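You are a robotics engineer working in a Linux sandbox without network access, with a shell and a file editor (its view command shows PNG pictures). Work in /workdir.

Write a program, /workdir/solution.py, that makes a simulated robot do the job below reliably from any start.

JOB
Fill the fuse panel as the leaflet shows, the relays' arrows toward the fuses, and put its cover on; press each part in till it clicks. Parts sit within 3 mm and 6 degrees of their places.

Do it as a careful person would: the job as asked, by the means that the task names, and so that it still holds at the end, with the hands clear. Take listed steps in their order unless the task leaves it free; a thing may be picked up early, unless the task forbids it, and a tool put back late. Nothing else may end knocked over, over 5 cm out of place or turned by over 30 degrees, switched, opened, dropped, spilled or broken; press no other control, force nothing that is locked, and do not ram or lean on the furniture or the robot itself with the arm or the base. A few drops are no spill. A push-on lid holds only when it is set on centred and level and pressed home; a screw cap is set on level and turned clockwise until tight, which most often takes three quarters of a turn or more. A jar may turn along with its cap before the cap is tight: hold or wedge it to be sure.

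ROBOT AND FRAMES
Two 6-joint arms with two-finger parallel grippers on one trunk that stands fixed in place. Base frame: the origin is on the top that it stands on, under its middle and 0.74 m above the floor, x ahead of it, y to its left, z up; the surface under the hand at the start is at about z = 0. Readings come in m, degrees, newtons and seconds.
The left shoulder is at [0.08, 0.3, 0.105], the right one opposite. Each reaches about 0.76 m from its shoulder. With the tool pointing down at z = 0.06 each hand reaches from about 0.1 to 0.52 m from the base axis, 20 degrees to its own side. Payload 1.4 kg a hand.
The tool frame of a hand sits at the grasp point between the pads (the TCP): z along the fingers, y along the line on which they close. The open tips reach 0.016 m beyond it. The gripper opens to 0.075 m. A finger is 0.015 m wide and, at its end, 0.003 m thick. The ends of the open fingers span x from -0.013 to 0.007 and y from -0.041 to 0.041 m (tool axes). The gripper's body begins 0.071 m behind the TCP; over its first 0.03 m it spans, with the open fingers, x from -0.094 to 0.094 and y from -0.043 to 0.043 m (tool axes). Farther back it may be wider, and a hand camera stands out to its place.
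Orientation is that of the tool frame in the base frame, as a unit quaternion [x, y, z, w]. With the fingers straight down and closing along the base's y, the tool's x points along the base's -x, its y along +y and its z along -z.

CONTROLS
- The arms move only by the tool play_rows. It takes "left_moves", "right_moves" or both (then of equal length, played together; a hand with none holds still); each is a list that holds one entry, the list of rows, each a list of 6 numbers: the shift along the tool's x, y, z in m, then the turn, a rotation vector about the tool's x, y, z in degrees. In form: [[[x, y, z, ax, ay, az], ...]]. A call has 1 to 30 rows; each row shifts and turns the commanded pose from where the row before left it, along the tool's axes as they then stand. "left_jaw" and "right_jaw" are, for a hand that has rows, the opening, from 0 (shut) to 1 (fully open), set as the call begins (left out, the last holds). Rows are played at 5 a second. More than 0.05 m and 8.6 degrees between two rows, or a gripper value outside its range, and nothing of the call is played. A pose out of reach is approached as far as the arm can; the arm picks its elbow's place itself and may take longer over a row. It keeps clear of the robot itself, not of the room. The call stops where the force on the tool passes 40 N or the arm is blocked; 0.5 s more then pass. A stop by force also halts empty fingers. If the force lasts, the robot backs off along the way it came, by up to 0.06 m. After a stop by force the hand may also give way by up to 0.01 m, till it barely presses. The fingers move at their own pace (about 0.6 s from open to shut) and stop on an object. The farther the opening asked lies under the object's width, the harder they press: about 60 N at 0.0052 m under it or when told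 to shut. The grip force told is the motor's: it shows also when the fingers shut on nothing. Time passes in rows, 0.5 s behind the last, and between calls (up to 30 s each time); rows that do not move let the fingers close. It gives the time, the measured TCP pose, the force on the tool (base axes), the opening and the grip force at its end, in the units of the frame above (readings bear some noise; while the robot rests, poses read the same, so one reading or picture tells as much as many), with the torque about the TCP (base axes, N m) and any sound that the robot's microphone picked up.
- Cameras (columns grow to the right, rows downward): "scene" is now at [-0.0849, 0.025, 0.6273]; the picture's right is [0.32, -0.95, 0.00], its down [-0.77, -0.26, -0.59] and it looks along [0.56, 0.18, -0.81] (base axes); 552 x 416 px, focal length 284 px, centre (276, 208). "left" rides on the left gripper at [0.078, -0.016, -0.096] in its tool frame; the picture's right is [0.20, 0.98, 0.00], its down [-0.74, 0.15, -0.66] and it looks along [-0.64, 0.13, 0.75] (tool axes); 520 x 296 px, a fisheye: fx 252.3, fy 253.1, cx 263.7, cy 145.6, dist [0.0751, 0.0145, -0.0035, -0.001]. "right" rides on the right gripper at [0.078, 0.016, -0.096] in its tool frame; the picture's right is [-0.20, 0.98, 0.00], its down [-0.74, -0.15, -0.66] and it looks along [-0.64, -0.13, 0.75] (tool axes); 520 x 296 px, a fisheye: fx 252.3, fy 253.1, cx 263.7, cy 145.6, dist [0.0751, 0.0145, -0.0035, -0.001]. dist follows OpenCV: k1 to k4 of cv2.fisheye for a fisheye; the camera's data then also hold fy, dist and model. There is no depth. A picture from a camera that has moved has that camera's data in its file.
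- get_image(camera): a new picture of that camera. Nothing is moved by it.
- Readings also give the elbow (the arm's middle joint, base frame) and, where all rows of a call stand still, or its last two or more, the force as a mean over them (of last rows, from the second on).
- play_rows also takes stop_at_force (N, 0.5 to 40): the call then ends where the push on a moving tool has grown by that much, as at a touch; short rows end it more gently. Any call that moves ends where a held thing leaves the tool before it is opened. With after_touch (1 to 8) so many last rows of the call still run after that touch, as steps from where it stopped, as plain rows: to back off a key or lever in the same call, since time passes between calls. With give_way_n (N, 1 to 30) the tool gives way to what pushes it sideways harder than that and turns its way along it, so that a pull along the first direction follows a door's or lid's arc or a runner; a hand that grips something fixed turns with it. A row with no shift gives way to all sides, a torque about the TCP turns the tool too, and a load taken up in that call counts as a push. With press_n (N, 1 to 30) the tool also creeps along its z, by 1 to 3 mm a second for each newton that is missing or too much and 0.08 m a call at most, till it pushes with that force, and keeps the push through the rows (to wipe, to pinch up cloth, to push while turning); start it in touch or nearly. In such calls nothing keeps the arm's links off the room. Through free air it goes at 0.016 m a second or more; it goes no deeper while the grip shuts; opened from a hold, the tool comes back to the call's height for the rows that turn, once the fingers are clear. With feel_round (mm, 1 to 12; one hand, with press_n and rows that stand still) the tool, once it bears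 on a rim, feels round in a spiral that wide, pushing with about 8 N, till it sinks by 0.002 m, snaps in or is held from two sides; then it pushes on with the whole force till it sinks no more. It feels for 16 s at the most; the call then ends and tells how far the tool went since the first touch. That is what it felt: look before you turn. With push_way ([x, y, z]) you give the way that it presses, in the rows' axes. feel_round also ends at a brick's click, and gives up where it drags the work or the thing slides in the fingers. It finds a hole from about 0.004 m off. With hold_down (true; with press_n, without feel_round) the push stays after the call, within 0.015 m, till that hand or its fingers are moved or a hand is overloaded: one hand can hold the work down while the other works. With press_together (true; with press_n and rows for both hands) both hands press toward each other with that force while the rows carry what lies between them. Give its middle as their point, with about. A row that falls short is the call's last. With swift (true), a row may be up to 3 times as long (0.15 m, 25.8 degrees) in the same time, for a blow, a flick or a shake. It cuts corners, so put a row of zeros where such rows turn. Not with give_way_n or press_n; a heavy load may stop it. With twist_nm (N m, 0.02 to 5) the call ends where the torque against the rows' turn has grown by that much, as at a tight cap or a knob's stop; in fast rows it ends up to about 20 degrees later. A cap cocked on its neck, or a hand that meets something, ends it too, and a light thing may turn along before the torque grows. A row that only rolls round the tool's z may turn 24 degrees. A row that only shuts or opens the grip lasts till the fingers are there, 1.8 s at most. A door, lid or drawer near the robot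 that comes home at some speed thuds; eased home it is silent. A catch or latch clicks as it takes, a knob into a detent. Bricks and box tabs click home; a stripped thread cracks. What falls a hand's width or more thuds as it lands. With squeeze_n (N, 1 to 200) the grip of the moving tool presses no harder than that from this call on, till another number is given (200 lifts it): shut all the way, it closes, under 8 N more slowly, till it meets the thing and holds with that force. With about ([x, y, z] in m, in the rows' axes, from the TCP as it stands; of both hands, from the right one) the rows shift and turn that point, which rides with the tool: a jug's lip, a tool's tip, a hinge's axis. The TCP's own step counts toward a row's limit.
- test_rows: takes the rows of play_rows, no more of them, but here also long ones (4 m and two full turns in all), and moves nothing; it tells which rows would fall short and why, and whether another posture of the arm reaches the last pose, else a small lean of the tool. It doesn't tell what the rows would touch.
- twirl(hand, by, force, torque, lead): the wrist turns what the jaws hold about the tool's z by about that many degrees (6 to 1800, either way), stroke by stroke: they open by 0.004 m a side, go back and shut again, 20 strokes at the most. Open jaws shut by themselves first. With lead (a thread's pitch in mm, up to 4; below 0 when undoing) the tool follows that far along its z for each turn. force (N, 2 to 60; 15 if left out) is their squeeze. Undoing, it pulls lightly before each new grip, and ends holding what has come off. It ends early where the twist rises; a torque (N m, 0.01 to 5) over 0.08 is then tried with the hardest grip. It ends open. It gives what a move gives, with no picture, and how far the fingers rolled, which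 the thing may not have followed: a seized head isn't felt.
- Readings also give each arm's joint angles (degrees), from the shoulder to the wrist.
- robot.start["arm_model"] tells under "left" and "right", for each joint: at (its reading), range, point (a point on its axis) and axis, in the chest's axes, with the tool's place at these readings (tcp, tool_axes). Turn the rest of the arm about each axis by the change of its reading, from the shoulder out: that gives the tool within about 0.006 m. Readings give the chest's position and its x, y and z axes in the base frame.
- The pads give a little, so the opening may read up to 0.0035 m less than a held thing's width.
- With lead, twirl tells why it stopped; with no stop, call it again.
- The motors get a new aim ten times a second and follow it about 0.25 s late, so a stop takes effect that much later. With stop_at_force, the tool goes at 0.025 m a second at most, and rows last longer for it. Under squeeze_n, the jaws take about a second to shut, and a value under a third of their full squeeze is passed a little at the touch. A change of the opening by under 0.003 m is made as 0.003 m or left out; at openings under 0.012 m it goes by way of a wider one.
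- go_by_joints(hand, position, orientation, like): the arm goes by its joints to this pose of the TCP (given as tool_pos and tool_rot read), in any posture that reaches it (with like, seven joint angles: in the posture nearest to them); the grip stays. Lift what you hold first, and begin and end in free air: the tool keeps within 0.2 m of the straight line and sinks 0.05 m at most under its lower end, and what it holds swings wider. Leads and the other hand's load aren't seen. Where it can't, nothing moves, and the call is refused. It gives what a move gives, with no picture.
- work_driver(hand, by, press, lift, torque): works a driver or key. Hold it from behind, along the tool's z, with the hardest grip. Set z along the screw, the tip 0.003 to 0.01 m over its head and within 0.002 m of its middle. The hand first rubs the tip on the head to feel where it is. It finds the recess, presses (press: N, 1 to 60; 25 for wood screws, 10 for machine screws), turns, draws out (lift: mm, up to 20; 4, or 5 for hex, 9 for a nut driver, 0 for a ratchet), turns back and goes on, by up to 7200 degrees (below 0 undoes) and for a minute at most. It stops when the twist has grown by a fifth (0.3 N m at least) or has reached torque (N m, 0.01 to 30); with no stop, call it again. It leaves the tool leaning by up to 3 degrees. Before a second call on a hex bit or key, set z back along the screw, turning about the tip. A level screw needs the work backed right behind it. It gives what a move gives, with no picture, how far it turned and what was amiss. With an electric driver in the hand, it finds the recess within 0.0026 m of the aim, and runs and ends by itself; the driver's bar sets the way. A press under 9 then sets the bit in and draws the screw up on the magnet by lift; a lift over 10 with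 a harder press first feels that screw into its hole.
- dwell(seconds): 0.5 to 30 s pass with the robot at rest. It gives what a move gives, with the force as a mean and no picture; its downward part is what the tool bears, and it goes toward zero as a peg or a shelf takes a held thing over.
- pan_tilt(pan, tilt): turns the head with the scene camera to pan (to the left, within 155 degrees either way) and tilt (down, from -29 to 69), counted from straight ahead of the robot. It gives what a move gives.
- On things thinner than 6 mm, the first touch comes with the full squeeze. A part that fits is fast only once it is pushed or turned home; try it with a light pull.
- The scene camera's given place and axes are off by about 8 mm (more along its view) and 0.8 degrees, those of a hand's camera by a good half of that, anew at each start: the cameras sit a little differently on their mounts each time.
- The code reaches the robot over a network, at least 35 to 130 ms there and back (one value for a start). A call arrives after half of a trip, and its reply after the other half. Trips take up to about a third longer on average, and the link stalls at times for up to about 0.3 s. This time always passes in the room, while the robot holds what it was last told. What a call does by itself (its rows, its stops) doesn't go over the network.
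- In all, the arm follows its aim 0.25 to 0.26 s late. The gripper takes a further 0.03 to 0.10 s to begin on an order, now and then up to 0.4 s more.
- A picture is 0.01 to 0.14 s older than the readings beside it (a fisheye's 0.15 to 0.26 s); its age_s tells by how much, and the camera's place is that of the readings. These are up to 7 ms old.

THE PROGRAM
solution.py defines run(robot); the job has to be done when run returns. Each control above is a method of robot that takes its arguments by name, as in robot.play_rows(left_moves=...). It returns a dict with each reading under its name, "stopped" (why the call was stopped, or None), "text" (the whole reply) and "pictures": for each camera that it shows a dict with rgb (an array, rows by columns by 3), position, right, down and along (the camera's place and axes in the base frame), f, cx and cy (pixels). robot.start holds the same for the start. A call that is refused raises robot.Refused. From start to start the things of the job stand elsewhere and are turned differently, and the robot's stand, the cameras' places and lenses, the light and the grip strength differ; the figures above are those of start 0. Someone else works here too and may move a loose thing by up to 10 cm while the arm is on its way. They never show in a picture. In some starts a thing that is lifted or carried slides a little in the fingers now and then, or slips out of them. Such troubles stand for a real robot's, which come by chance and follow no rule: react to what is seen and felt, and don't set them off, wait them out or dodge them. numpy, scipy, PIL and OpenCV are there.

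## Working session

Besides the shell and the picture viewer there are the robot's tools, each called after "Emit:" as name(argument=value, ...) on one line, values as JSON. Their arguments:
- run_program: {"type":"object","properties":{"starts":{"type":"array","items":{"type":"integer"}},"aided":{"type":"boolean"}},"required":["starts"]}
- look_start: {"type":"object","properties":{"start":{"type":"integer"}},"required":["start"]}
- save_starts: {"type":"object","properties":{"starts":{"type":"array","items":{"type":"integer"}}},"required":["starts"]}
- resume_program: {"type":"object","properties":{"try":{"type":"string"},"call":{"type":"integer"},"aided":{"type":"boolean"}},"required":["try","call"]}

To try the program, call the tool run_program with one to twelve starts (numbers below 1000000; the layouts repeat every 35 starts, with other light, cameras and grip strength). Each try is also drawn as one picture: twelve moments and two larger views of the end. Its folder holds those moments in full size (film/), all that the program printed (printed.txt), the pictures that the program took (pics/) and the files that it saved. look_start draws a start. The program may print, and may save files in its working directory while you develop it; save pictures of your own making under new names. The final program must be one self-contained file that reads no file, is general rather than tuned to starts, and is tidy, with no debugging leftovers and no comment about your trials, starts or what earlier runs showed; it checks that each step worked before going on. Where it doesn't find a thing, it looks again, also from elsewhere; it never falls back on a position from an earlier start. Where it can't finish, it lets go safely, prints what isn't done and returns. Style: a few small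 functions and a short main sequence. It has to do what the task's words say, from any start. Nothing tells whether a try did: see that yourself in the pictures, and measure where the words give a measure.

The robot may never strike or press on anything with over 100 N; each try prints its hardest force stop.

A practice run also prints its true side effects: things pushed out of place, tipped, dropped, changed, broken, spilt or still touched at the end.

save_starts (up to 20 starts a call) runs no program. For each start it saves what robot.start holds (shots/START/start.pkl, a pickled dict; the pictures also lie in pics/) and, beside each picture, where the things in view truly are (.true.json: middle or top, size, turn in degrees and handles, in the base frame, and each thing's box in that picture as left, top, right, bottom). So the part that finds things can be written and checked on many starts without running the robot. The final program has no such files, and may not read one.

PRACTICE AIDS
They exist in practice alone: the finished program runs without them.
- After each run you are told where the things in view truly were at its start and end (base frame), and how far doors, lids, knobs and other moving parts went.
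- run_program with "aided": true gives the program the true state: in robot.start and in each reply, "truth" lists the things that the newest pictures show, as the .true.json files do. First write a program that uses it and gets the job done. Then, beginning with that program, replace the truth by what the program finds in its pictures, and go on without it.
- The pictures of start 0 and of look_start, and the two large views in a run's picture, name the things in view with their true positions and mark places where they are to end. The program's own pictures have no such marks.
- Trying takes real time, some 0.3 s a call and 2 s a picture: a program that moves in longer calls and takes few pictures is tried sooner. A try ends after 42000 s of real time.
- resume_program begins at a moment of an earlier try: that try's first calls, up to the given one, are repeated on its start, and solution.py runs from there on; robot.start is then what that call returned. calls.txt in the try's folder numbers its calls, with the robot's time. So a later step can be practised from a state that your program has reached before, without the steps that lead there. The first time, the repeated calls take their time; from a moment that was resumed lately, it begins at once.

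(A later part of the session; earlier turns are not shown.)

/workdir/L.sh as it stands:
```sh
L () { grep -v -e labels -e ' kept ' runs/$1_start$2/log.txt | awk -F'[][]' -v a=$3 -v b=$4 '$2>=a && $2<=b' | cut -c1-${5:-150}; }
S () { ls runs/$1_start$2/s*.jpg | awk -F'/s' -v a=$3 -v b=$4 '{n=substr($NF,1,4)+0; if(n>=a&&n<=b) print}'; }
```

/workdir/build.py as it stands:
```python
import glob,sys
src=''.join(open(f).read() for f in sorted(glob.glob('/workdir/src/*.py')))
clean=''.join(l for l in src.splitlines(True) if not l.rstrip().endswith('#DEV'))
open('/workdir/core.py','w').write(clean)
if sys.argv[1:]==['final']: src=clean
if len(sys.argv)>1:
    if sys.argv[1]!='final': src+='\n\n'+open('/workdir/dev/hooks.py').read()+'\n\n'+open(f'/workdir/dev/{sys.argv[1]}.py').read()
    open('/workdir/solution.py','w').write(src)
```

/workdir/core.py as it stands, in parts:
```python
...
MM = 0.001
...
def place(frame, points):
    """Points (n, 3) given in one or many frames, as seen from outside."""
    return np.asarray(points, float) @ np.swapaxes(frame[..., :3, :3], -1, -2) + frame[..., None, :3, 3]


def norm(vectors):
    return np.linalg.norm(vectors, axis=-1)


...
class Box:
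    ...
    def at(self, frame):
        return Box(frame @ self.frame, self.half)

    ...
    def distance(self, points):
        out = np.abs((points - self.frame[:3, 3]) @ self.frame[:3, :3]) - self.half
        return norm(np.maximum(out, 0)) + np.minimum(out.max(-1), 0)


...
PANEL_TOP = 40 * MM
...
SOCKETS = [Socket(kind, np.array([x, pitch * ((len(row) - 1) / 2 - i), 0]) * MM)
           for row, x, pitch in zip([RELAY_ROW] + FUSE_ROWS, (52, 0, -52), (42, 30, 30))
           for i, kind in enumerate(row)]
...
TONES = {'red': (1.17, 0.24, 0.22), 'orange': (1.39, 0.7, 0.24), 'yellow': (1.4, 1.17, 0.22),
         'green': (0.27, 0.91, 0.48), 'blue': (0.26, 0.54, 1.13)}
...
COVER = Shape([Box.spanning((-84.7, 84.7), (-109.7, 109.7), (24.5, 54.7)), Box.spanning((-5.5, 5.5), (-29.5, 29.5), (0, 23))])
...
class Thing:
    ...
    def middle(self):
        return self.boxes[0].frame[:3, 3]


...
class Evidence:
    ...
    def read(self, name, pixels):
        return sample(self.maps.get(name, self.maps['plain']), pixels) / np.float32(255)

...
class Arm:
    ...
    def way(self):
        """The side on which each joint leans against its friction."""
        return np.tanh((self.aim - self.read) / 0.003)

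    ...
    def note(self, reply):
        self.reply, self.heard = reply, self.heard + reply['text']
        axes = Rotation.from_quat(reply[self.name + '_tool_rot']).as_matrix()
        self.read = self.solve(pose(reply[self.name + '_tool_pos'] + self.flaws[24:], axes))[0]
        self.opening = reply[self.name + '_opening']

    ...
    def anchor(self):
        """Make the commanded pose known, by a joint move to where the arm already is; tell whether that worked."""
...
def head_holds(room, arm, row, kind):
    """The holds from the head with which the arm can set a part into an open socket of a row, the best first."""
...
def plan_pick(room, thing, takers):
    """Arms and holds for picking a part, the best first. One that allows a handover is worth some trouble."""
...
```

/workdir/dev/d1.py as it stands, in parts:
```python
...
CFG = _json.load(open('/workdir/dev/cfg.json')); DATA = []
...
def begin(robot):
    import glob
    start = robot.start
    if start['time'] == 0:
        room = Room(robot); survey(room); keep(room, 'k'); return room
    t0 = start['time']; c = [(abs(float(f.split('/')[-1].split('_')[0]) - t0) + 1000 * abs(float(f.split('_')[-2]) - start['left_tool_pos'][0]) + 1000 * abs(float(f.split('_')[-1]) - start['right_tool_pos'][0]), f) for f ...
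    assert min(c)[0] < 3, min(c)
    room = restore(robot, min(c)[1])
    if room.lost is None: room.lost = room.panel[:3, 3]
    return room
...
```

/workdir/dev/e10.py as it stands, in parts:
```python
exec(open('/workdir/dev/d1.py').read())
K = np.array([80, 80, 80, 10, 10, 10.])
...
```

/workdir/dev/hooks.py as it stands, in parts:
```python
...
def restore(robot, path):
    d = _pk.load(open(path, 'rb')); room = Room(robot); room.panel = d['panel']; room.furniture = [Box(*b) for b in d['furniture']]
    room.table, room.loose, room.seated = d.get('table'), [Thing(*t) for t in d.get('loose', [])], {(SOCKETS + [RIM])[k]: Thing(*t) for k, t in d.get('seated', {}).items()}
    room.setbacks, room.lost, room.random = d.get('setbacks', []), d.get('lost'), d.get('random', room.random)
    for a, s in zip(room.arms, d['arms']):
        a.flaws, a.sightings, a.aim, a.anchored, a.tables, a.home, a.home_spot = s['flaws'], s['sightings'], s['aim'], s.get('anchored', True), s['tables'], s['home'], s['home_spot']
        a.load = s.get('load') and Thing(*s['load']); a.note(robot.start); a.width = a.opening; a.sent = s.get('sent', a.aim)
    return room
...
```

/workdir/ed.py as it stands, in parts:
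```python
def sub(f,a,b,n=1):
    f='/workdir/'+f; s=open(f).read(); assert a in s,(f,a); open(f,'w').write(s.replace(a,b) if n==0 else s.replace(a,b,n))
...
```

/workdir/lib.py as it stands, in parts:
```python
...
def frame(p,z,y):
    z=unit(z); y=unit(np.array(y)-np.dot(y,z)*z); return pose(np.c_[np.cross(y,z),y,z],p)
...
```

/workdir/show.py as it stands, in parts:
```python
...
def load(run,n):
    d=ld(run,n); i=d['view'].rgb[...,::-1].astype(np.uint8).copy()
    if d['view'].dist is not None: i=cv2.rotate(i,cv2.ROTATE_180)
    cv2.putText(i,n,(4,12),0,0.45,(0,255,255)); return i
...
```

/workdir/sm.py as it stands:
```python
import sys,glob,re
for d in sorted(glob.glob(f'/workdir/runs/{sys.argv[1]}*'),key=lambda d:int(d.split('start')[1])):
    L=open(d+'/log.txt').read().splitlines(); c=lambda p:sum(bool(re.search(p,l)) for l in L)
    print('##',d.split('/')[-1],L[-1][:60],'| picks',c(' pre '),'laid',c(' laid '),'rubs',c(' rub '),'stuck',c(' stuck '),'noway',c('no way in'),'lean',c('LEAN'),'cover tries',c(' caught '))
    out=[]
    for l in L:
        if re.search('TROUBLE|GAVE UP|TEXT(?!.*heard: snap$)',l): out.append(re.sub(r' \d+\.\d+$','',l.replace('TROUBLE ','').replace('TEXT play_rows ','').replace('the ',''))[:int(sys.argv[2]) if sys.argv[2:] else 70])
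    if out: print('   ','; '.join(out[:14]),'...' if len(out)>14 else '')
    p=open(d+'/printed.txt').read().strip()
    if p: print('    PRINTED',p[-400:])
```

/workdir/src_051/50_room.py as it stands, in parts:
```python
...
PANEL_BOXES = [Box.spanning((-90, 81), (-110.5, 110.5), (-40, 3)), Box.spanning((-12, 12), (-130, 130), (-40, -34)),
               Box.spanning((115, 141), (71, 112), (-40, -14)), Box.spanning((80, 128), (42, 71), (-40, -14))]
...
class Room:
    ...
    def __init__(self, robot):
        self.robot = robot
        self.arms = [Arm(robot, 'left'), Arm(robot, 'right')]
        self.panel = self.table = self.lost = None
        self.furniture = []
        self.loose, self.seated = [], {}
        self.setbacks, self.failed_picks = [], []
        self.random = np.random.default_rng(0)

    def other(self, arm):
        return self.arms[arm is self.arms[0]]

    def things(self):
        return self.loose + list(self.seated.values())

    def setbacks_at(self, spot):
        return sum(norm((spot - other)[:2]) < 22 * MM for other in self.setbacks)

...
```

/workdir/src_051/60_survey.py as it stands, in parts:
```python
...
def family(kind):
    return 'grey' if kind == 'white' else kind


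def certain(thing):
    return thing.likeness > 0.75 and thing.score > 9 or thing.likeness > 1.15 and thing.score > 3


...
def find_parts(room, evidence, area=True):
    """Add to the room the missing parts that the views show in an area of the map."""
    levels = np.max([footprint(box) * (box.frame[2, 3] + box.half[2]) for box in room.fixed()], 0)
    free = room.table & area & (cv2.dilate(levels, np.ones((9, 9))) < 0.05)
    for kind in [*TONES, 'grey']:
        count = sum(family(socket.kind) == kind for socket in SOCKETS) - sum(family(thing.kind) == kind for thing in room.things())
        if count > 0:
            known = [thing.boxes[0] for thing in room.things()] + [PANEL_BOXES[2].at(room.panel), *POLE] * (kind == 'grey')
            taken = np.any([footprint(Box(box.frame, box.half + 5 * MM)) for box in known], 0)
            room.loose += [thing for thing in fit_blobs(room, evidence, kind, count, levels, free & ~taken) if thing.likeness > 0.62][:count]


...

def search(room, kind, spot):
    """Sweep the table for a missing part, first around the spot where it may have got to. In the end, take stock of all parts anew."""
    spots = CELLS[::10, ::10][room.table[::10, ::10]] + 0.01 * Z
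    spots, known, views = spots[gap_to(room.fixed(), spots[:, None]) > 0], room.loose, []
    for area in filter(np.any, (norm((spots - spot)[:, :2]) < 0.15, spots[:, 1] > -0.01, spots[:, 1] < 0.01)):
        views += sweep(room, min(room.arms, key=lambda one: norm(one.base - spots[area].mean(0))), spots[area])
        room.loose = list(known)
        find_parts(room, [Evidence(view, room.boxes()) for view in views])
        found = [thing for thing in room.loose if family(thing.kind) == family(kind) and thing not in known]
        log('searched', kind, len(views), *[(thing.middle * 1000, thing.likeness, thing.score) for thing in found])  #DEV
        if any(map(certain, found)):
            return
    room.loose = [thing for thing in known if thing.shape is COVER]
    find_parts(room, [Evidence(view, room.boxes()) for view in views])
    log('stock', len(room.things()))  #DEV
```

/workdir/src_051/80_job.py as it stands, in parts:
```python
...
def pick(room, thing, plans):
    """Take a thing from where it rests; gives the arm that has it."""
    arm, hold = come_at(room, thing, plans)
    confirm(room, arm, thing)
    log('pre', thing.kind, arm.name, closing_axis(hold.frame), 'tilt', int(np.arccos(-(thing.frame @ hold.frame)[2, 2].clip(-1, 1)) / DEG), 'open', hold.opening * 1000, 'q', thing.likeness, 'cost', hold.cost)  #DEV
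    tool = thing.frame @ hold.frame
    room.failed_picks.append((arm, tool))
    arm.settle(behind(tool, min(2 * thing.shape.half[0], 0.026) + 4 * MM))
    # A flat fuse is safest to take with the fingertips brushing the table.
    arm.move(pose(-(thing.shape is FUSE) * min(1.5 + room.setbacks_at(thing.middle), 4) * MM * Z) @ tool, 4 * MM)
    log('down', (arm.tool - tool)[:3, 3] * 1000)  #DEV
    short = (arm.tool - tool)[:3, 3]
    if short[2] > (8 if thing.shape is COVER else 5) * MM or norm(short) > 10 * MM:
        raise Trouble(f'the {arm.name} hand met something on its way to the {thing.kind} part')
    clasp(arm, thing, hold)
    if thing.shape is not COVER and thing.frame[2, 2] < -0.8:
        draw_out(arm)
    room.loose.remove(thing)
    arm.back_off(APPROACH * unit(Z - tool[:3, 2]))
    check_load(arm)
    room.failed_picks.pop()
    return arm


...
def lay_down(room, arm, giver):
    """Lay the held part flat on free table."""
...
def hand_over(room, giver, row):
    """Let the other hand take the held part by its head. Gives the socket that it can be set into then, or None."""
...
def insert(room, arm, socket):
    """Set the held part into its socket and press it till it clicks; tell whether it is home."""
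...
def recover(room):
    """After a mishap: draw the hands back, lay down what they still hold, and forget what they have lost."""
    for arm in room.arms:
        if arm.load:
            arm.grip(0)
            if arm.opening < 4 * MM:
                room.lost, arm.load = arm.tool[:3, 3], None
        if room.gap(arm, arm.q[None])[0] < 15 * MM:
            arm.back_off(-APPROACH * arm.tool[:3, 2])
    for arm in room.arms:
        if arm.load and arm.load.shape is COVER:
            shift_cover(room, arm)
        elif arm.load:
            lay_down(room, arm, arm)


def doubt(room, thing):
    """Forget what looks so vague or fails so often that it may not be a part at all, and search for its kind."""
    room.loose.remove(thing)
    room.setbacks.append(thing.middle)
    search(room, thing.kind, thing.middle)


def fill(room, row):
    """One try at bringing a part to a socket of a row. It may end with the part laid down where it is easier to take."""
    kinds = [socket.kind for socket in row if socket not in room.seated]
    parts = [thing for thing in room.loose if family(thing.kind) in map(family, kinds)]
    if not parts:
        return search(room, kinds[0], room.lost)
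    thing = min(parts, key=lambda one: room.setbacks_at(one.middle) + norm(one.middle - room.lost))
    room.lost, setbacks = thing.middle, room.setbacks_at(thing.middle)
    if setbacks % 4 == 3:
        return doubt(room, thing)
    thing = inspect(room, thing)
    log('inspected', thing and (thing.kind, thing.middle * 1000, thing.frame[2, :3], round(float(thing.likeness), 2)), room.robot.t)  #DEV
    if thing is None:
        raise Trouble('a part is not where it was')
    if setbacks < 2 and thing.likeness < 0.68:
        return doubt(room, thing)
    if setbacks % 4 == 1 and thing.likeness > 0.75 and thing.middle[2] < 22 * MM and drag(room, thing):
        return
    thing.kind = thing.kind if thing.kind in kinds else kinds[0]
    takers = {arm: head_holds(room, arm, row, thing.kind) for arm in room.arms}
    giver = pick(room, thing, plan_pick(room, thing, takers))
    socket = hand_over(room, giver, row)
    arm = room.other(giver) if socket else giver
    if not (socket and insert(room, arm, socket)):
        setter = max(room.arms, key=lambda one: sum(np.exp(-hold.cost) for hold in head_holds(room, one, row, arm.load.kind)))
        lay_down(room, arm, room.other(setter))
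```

```bash
cd /workdir; python3 sm.py 053 60; . ./L.sh; grep '=== seated' runs/053_start108/log.txt | tail -3
```

```text
## 053_start107 [1802] END 18 3276.7 cpu 739 MB 245 | picks 26 laid 7 rubs 17 stuck 0 noway 0 lean 0 cover tries 1
    [443]  right hand out of reach, approached as far as arm can; [443] right arm fell short; [669] right hand met something on its way to white part; [1316] no hand can get at yellow part 
## 053_start108 [3173] END 9 5241.0 cpu 814 MB 254 | picks 25 laid 13 rubs 113 stuck 26 noway 0 lean 12 cover tries 0
    [215] a part is not where it was; [320] left hand met something on its way to grey part; [959] row 15 (right hand): held thing left tool; [959] right arm was stopped: stopped in row 15 (right hand):; [1057] row 25 (left hand): held thing left tool heard: thud; [1057] left arm was stopped: stopped in row 25 (left hand): ; [3169] GAVE UP a part would not go into its place 
## 053_start111 [1808] END 18 3140.7 cpu 609 MB 256 | picks 27 laid 8 rubs 17 stuck 0 noway 0 lean 1 cover tries 1
    [471] a part is not where it was; [1738] row 5 (right hand): held thing left tool; [1738] right arm was stopped: stopped in row 5 (right hand): 
## 053_start112 [1794] END 18 3068.2 cpu 695 MB 251 | picks 25 laid 5 rubs 17 stuck 0 noway 0 lean 1 cover tries 1
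    [214] right hand met something on its way to grey part; [1460] left hand missed red part; [1626] red part is not where it was 
## 053_start114 [1792] END 18 3178.7 cpu 615 MB 251 | picks 27 laid 9 rubs 17 stuck 0 noway 0 lean 0 cover tries 1
    [245] a part is not where it was 
## 053_start117 [2018] END 18 3567.2 cpu 629 MB 255 | picks 33 laid 14 rubs 17 stuck 0 noway 0 lean 3 cover tries 1
    [1055] left hand met something on its way to red part 
## 053_start122 [1918] END 18 3258.9 cpu 682 MB 247 | picks 28 laid 10 rubs 19 stuck 1 noway 0 lean 6 cover tries 1
    [698] no hand can get at yellow part; [1760] no hand can get at yellow part 
## 053_start125 [1988] END 18 3370.1 cpu 690 MB 254 | picks 28 laid 8 rubs 17 stuck 0 noway 0 lean 3 cover tries 1
    [983] left hand met something on its way to red part; [1285]  right hand out of reach, approached as far as arm ca; [1285] right arm fell short; [1816]  left hand out of reach, approached as far as arm can 
[830] === seated 7 cpu 388
[897] === seated 8 cpu 403
[1030] === seated 9 cpu 457
```

```bash
cd /workdir && . ./L.sh; L 053 108 1030 1330 130; grep -E ' (pre|insert) ' runs/053_start108/log.txt | awk -F'[][]' '$2>1330' | cut -c1-40 | tr '\n' ';'; echo; grep -B12 -A14 stuck runs/053_start122/log.txt | grep -v labels | cut -c1-130
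```

```text
[1030] check [-0.8 -0.2 -2.0] 1.12
[1030] === seated 9 cpu 457
[1039] inspected green [544.7 380.6 4.5] [-1.0 0.0 0.0] 1.24 1921.1
[1046] pre green left 1 tilt 45 open 45.2 q 0.64 cost 4.35
[1052] down [0.1 -0.5 0.3]
[1054] no offer [0.7 0.0 0.7]
[1057] TEXT play_rows row 25 (left hand): the held thing left the tool heard: thud
[1057] TROUBLE the left arm was stopped: stopped in row 25 (left hand): the held thing left the tool; the commanded pose is now th
[1062] inspected red [396.0 455.6 4.5] [-1.0 0.0 0.0] 1.28 1969.7
[1069] pre red left 1 tilt 15 open 45.2 q 0.98 cost 0.82
[1075] down [-0.8 -0.9 -2.1]
[1081] load [0.3 0.7 -0.0 -0.2 -0.8 0.0] 0.98
[1088] offered [0.6 -1.0 -3.7 -0.2 -1.1 -1.0] 1.14 lean 19 [174.2 26.9 90.0]
[1098] insert right 5 axis 0
[1103] load [-0.9 -1.1 -0.7 0.5 0.0 0.1] 0.99
[1106] gauge [-5.8 -1.1 -25.3] shift 8.0
[1116] rub 0.0 [-16.7 -3.2 -14.4]
[1126] rub 2.0 [-15.3 -0.8 -14.4]
[1135] TEXT play_rows  heard: snap
[1136] rub -2.0 [-13.7 -4.9 -14.3]
[1146] rub 0.7 [-16.9 -3.2 -14.4]
[1147] stuck [-16.9 -3.2 -14.4]
[1149] draw 3 -2.62 [1.1 1.3 -2.0]
[1151] draw 3 5.72 [-1.3 -4.7 -2.9]
[1155] load [-0.3 0.3 0.3 -0.5 -0.0 -0.1] 0.94
[1158] gauge [11.6 2.6 -14.0] shift -6.88
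[1168] rub 0.0 [4.7 1.4 -21.5]
[1178] rub 2.0 [4.7 2.1 -21.5]
[1188] rub -2.0 [4.7 -1.1 -21.5]
[1198] rub 0.7 [4.7 1.5 -21.5]
[1199] stuck [4.7 1.5 -21.5]
[1201] draw 3 -4.82 [-0.8 -1.1 -1.2]
[1203] draw 3 2.93 [-2.9 -4.8 -2.7]
[1211] laid [180.4 -69.9 22.2]
[1219] inspected red [185.6 -70.0 4.5] [-1.0 0.0 0.0] 1.03 2209.2
[1226] pre red right 1 tilt 0 open 45.2 q 1.13 cost 0.23
[1231] down [-1.5 -1.3 -0.9]
[1237] load [-0.4 1.6 0.6 0.4 -0.3 -0.2] 1.09
[1245] offered [0.1 -1.2 -2.3 0.1 2.3 0.9] 1.23 lean 10 [221.4 47.2 79.8]
[1255] insert left 5 axis 0
[1260] load [0.3 -1.0 -1.2 -0.2 0.0 -0.1] 0.99
[1263] gauge [4.2 0.8 -33.9] shift 8.0
[1273] rub 0.0 [3.3 -0.4 -27.9]
[1283] rub 2.0 [7.7 2.2 -11.9]
[1293] rub -2.0 [7.7 -2.0 -12.0]
[1303] rub 0.7 [7.6 0.5 -12.0]
[1304] stuck [7.6 0.5 -12.0]
[1306] draw 3 -2.91 [0.7 -0.1 -2.1]
[1308] draw 3 5.53 [0.0 -0.5 -2.0]
[1312] load [-0.2 -0.2 -0.7 0.6 0.1 -0.1] 0.95
[1315] gauge [8.9 2.2 -12.5] shift -8.0
[1325] rub 0.0 [4.9 -0.2 -21.6]
[1387] pre red right 1 tilt 0 open 45.2 ;[1415] insert left 5 axis 0;[1555] pre red right 1 tilt 0 open 45.2 ;[1584] insert left 5 axis 0;[1716] pre red right 1 tilt 0 open 45.2 ;[1745] insert left 5 axis 0;[1877] pre red right 1 tilt 0 open 45.2 ;[1905] insert left 5 axis 0;[2041] pre red right 1 tilt 0 open 45.2 ;[2072] insert left 5 axis 0;[2212] pre red right 1 tilt 0 open 45.2 ;[2242] insert left 5 axis 0;[2374] pre red right 1 tilt 15 open 45.2;[2405] insert left 5 axis 0;[2537] pre red right 1 tilt 0 open 45.2 ;[2568] insert left 5 axis 0;[2700] pre red right 1 tilt 0 open 45.2 ;[2729] insert left 5 axis 0;[2861] pre red right 1 tilt 0 open 45.2 ;[2892] insert left 5 axis 0;[3024] pre red right 1 tilt 0 open 45.2 ;[3052] insert left 5 axis 0;
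[1641] offered [-3.7 1.4 0.3 -0.0 1.0 -0.8] 1.0 lean 10 [287.8 36.6 115.5]
[1654] kept i15 t 2805.0
[1654] insert right 16 axis 0
[1659] load [-1.3 0.1 -0.4 0.2 0.3 0.0] 1.03
[1662] gauge [-11.5 2.2 -16.1] shift -2.81
[1672] rub 0.0 [0.1 1.3 -8.3]
[1678] pressed False 35 F 27.4 2846.9
[1679] eased 12.03 [-1.0 -0.5 3.8]
[1680] stuck [0.2 1.2 -4.4]
[1682] draw 3 -12.66 [-2.4 -4.7 -4.7]
[1684] draw 3 -11.73 [-1.7 -3.7 -8.3]
[1686] draw 4 -12.26 [-1.7 -4.7 -5.0]
[1688] draw 5 -12.05 [-2.6 -8.1 -8.5]
[1690] draw 7 16.43 [-0.2 0.4 -1.0]
[1694] load [-0.1 0.5 -0.1 0.2 0.1 -0.2] 0.97
[1697] gauge [-10.1 0.2 -18.8] shift 0.12
[1707] rub 0.0 [0.0 1.0 -8.2]
[1708] TEXT play_rows  heard: snap
[1708] pressed True 12 F 12.4 2887.4
[1709] eased 2.93 [-0.7 -2.1 0.3]
```

```bash
cd /workdir && awk -F'[][]' '$2>=935 && $2<=975' runs/053_start108/log.txt | grep -v labels | cut -c1-130; grep ' kept ' runs/053_start108/log.txt | sed -n 17,24p; cat mkstate.py; grep -n -A14 '^def keep' dev/hooks.py; sed -n '958,962p;1210,1212p' runs/053_start108/calls.txt
```

```text
[945] kept i8 t 1758.9
[945] insert right 5 axis 0
[950] load [-0.3 -0.5 -0.7 -0.2 -0.1 0.3] 0.89
[953] gauge [9.8 4.2 -25.8] shift 8.0
[959] TEXT play_rows row 15 (right hand): the held thing left the tool
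[959] TROUBLE the right arm was stopped: stopped in row 15 (right hand): the held thing left the tool; the commanded pose is now t
[970] inspected yellow [457.5 201.8 4.5] [-1.0 0.0 0.0] 1.25 1798.0
[897] kept k8 t 1681.2
[945] kept i8 t 1758.9
[1006] kept i8 t 1871.4
[1030] kept k9 t 1906.3
[1098] kept i9 t 2023.9
[1255] kept i9 t 2274.4
[1415] kept i9 t 2518.2
[1584] kept i9 t 2788.1
from sv import *
import os
os.makedirs('states',exist_ok=True)
for s in (0,3,7,9,12,17,19,20,27,31,32):
    d=pickle.load(open(f'runs/023_start{s}/cal.state','rb')); f=pickle.load(open(f'found{s}.pk','rb'))
    d.update(furniture=f['furn'],table=f['table'],loose=[(k,F) for k,F,_ in f['things']])
    room=offline(s,'023'); t=float(open(f'runs/023_start{s}/calls.txt').read().split('\n')[-2].split()[1])
    p=[(a.tool_at(a.read)[:3,3]-a.flaws[24:])[0] for a in room.arms]
    pickle.dump(d,open('states/%.1f_%.3f_%.3f'%(t,*p),'wb'))
54:def keep(room, name):
55-    th = lambda t: t and (t.kind, t.frame); S = SOCKETS + [RIM]
56-    _pk.dump(dict(t=room.robot.t, panel=room.panel, table=room.table, furniture=[(b.frame, b.half) for b in room.furniture], loose=[th(t) for t in room.loose], seated={S.index(k): th(t) for k, t in room.seated.items()}, setbacks=room.setbacks, lost=room.lost, random=room.random,
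57-        arms=[dict(flaws=a.flaws, sightings=a.sightings, aim=a.aim, sent=a.sent, read=a.read, anchored=a.anchored, tables=a.tables, home=a.home, home_spot=a.home_spot, load=th(a.load)) for a in room.arms]), open(f'{name}.state', 'wb')); log('kept', name, 't', room.robot.t)
58-    _os.makedirs('/workdir/states', exist_ok=True); __import__('shutil').copy(f'{name}.state', '/workdir/states/' + key(room.robot.last))
59-def key(d): return '%.1f_%.3f_%.3f' % (d['time'], d['left_tool_pos'][0], d['right_tool_pos'][0])
958 1775.3 s play_rows
959 1779.3 s play_rows
960 1780.7 s play_rows
961 1782.8 s go_by_joints
962 1782.8 s test_rows
1210 2196.3 s go_by_joints
1211 2198.7 s play_rows
1212 2200.2 s play_rows
```

```bash
cd /workdir && cat > e.py <<'E'
from ed import *
sub('src/60_survey.py','''def certain(thing):''','''def lacking(room, kind):
    """How many parts of a kind's family are not accounted for."""
    needed, known = (sum(family(one.kind) == family(kind) for one in some) for some in (SOCKETS, room.things()))
    return needed - known


def certain(thing):''')
sub('src/60_survey.py','''        count = sum(family(socket.kind) == kind for socket in SOCKETS) - sum(family(thing.kind) == kind for thing in room.things())
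''','''        count = lacking(room, kind)
''')
sub('src/60_survey.py','''def search(room, kind, spot):
    """Sweep the table for a missing part, first around the spot where it may have got to. In the end, take stock of all parts anew."""
''','''def search(room, kind):
    """Sweep the table for a missing part, first around the spot where it was lost. In the end, take stock of all parts anew."""
    room.searched = True
''')
sub('src/60_survey.py','norm((spots - spot)[:, :2]) < 0.15','norm((spots - room.lost)[:, :2]) < 0.15')
sub('src/50_room.py','''        self.setbacks, self.failed_picks = [], []
''','''        self.setbacks, self.failed_picks, self.searched = [], [], False
''')
sub('src/80_job.py','''and forget what they have lost."""
''','''and forget what they have lost."""
    room.searched = False
''')
sub('src/80_job.py','''    room.setbacks.append(thing.middle)
    search(room, thing.kind, thing.middle)
''','''    room.setbacks.append(thing.middle)
    search(room, thing.kind)


def urgency(room, thing):
    """What lies on the panel is in the way and comes first; otherwise what is near and has given least trouble."""
    on_panel = PANEL_BOXES[0].at(room.panel).distance(np.append(thing.middle[:2], PANEL_TOP / 2)) < 0 and thing.middle[2] > PANEL_TOP
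    return on_panel, -room.setbacks_at(thing.middle) - norm(thing.middle - room.lost)


def bring(room, thing, row):
    """Pick a part, hand it over and press it into a socket of the row; failing that, lay it down where it is easier to take."""
    takers = {arm: head_holds(room, arm, row, thing.kind) for arm in room.arms}
    giver = pick(room, thing, plan_pick(room, thing, takers))
    socket = hand_over(room, giver, row)
    arm = room.other(giver) if socket else giver
    if socket and insert(room, arm, socket):
        return
    setter = max(room.arms, key=lambda one: sum(np.exp(-hold.cost) for hold in head_holds(room, one, row, arm.load.kind)))
    lay_down(room, arm, room.other(setter))
    if socket:
        # Something may lie in the socket's way.
        room.lost = place(room.panel, [socket.mouth])[0]
        search(room, socket.kind)
''')
sub('src/80_job.py','''    """One try at bringing a part to a socket of a row. It may end with the part laid down where it is easier to take."""
''','''    """One try at filling a socket of a row."""
''')
sub('src/80_job.py','''    if not parts:
        return search(room, kinds[0], room.lost)
    thing = min(parts, key=lambda one: room.setbacks_at(one.middle) + norm(one.middle - room.lost))
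''','''    missing = [kind for kind in kinds if lacking(room, kind) > 0]
    if not parts or missing and not room.searched:
        return search(room, missing[0])
    thing = max(parts, key=lambda one: urgency(room, one))
''')
s=open('src/80_job.py').read(); i=s.rindex('    takers = {arm: head_holds'); open('src/80_job.py','w').write(s[:i]+'    bring(room, thing, row)\n')
sub('dev/d1.py','''    assert min(c)[0] < 3, min(c)
''','''    if CFG.get('state'):
        room = restore(robot, glob.glob('/workdir/states/' + CFG['state'])[0])
        for a in room.arms:
            a.note(start); a.aim = a.sent = a.read; a.anchor()
        recover(room)
        if CFG.get('lost'): room.lost = np.array(CFG['lost'])
        return room
    assert min(c)[0] < 3, min(c)
''')
E
python3 e.py; tail -24 src/80_job.py; sed -n 60,72p dev/hooks.py; ls states | grep -e '^1758.9' -e '^2023.9'; echo '{"n":1,"tries":8,"cover":0,"state":"1758.9_*"}' > dev/cfg.json; python3 build.py d1; python3 lint.py | head -3
```

```text
        search(room, socket.kind)


def fill(room, row):
    """One try at filling a socket of a row."""
    kinds = [socket.kind for socket in row if socket not in room.seated]
    parts = [thing for thing in room.loose if family(thing.kind) in map(family, kinds)]
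    missing = [kind for kind in kinds if lacking(room, kind) > 0]
    if not parts or missing and not room.searched:
        return search(room, missing[0])
    thing = max(parts, key=lambda one: urgency(room, one))
    room.lost, setbacks = thing.middle, room.setbacks_at(thing.middle)
    if setbacks % 4 == 3:
        return doubt(room, thing)
    thing = inspect(room, thing)
    log('inspected', thing and (thing.kind, thing.middle * 1000, thing.frame[2, :3], round(float(thing.likeness), 2)), room.robot.t)  #DEV
    if thing is None:
        raise Trouble('a part is not where it was')
    if setbacks < 2 and thing.likeness < 0.68:
        return doubt(room, thing)
    if setbacks % 4 == 1 and thing.likeness > 0.75 and thing.middle[2] < 22 * MM and drag(room, thing):
        return
    thing.kind = thing.kind if thing.kind in kinds else kinds[0]
    bring(room, thing, row)
1758.9_0.142_0.276
2023.9_0.141_0.164
cover_up {'row'}
unused const _
unused const _
```

Emit:
resume_program(try="053_start108", call=959)

```text
start 108: the program ran to its end; ended at 2111 s after 187 calls; force stops 0; side effects: none; picture: runs/054_start108/film.png
truly, at the start (base frame, m): fifty amp fuse middle [0.477, 0.153, 0.005], turned 30.0 degrees; thirty amp fuse middle [0.545, 0.377, 0.005], turned -72.0 degrees; twenty amp fuse middle [0.427, 0.284, 0.005], turned -90.0 degrees; sixty amp fuse middle [0.47, 0.373, 0.005], turned 84.0 degrees; forty amp fuse middle [0.234, 0.184, 0.005], turned -134.0 degrees; thirty amp fuse middle [0.367, 0.133, 0.005], turned -170.0 degrees; sixty amp fuse middle [0.184, -0.088, 0.005], turned -21.0 degrees; fifty amp fuse middle [0.391, 0.455, 0.005], turned 164.0 degrees; twenty amp fuse middle [0.455, 0.21, 0.005], turned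 88.0 degrees; forty amp fuse middle [0.202, 0.021, 0.005], turned -86.0 degrees; thirty amp fuse middle [0.115, 0.018, 0.005], turned -164.0 degrees; grey relay middle [0.159, -0.207, 0.014], turned -145.0 degrees; white relay middle [0.117, -0.045, 0.014], turned 45.0 degrees; grey relay middle [0.395, -0.384, 0.014], turned -80.0 degrees; grey relay middle [0.439, -0.142, 0.014], turned 155.0 degrees; white relay middle [0.299, -0.462, 0.014], turned -13.0 degrees
truly, at the end (base frame, m): fifty amp fuse middle [0.331, 0.075, 0.039], turned 90.0 degrees; thirty amp fuse middle [0.545, 0.377, 0.005], turned -72.0 degrees; twenty amp fuse middle [0.427, 0.284, 0.005], turned -90.0 degrees; sixty amp fuse middle [0.47, 0.373, 0.005], turned 84.0 degrees; forty amp fuse middle [0.234, 0.184, 0.005], turned -134.0 degrees; thirty amp fuse middle [0.367, 0.133, 0.005], turned -170.0 degrees; twenty amp fuse middle [0.183, 0.41, 0.005], turned 25.0 degrees; sixty amp fuse middle [0.331, -0.015, 0.039], turned 90.0 degrees; fifty amp fuse middle [0.391, 0.455, 0.005], turned 164.0 degrees; twenty amp fuse middle [0.455, 0.21, 0.005], turned 88.0 degrees; forty amp fuse middle [0.331, -0.045, 0.039], turned 90.0 degrees; thirty amp fuse middle [0.331, -0.075, 0.038], turned 90.0 degrees; grey relay middle [0.383, -0.042, 0.041], turned -90.0 degrees; white relay middle [0.383, -0.084, 0.042], turned -90.0 degrees; grey relay middle [0.383, -0.001, 0.042], turned -90.0 degrees; grey relay middle [0.384, 0.084, 0.042], turned -90.0 degrees
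```

```bash
cd /workdir && . ./L.sh; L 054 108 0 2000 130 | head -60; cat runs/054_start108/printed.txt | tail -5
```

```text
[22] searched red 3 [333.2 73.6 53.8] 1.0 8.97
[83] searched red 18 [332.1 75.7 53.8] 1.23 19.37
[87] inspected red [327.7 77.2 53.8] [-0.0 0.0 -1.0] 1.3 1916.6
[94] pre red left 0 tilt 14 open 24.9 q 1.14 cost 0.37
[100] down [-1.0 0.4 -2.2]
[103] draw 3 -3.9 [1.0 -1.4 -2.2]
[105] draw 3 5.54 [0.7 -1.0 -2.3]
[107] no offer [-0.0 -0.3 1.0]
[112] laid [179.0 -121.1 21.0]
[126] inspected red [176.8 -122.5 5.8] [-1.0 0.0 0.0] 1.24 1986.2
[134] pre red right 1 tilt 14 open 45.2 q 1.13 cost 0.45
[137] down [-1.0 -2.4 -1.2]
[143] load [-0.4 -0.4 -0.3 0.3 -0.5 -0.1] 0.8
[149] offered [3.3 -5.0 -4.2 0.0 2.0 -0.6] 1.14 lean 10 [175.5 107.2 95.1]
[162] insert left 5 axis 0
[167] load [0.2 0.9 0.7 -0.6 0.1 -0.1] 1.07
[170] gauge [8.4 1.4 -16.5] shift -2.89
[178] rub 0.0 [-0.2 0.2 -5.7]
[179] TEXT play_rows  heard: snap
[179] pressed True 12 F 11.0 2100.0
[180] eased 0.45 [0.2 -0.5 1.9]
[181] home [-0.2 -0.2 0.0]
[184] check [-0.0 0.0 -1.6] 1.12
[184] === seated 9 cpu 75
[187] END 9 2111.1 cpu 75 MB 225
```

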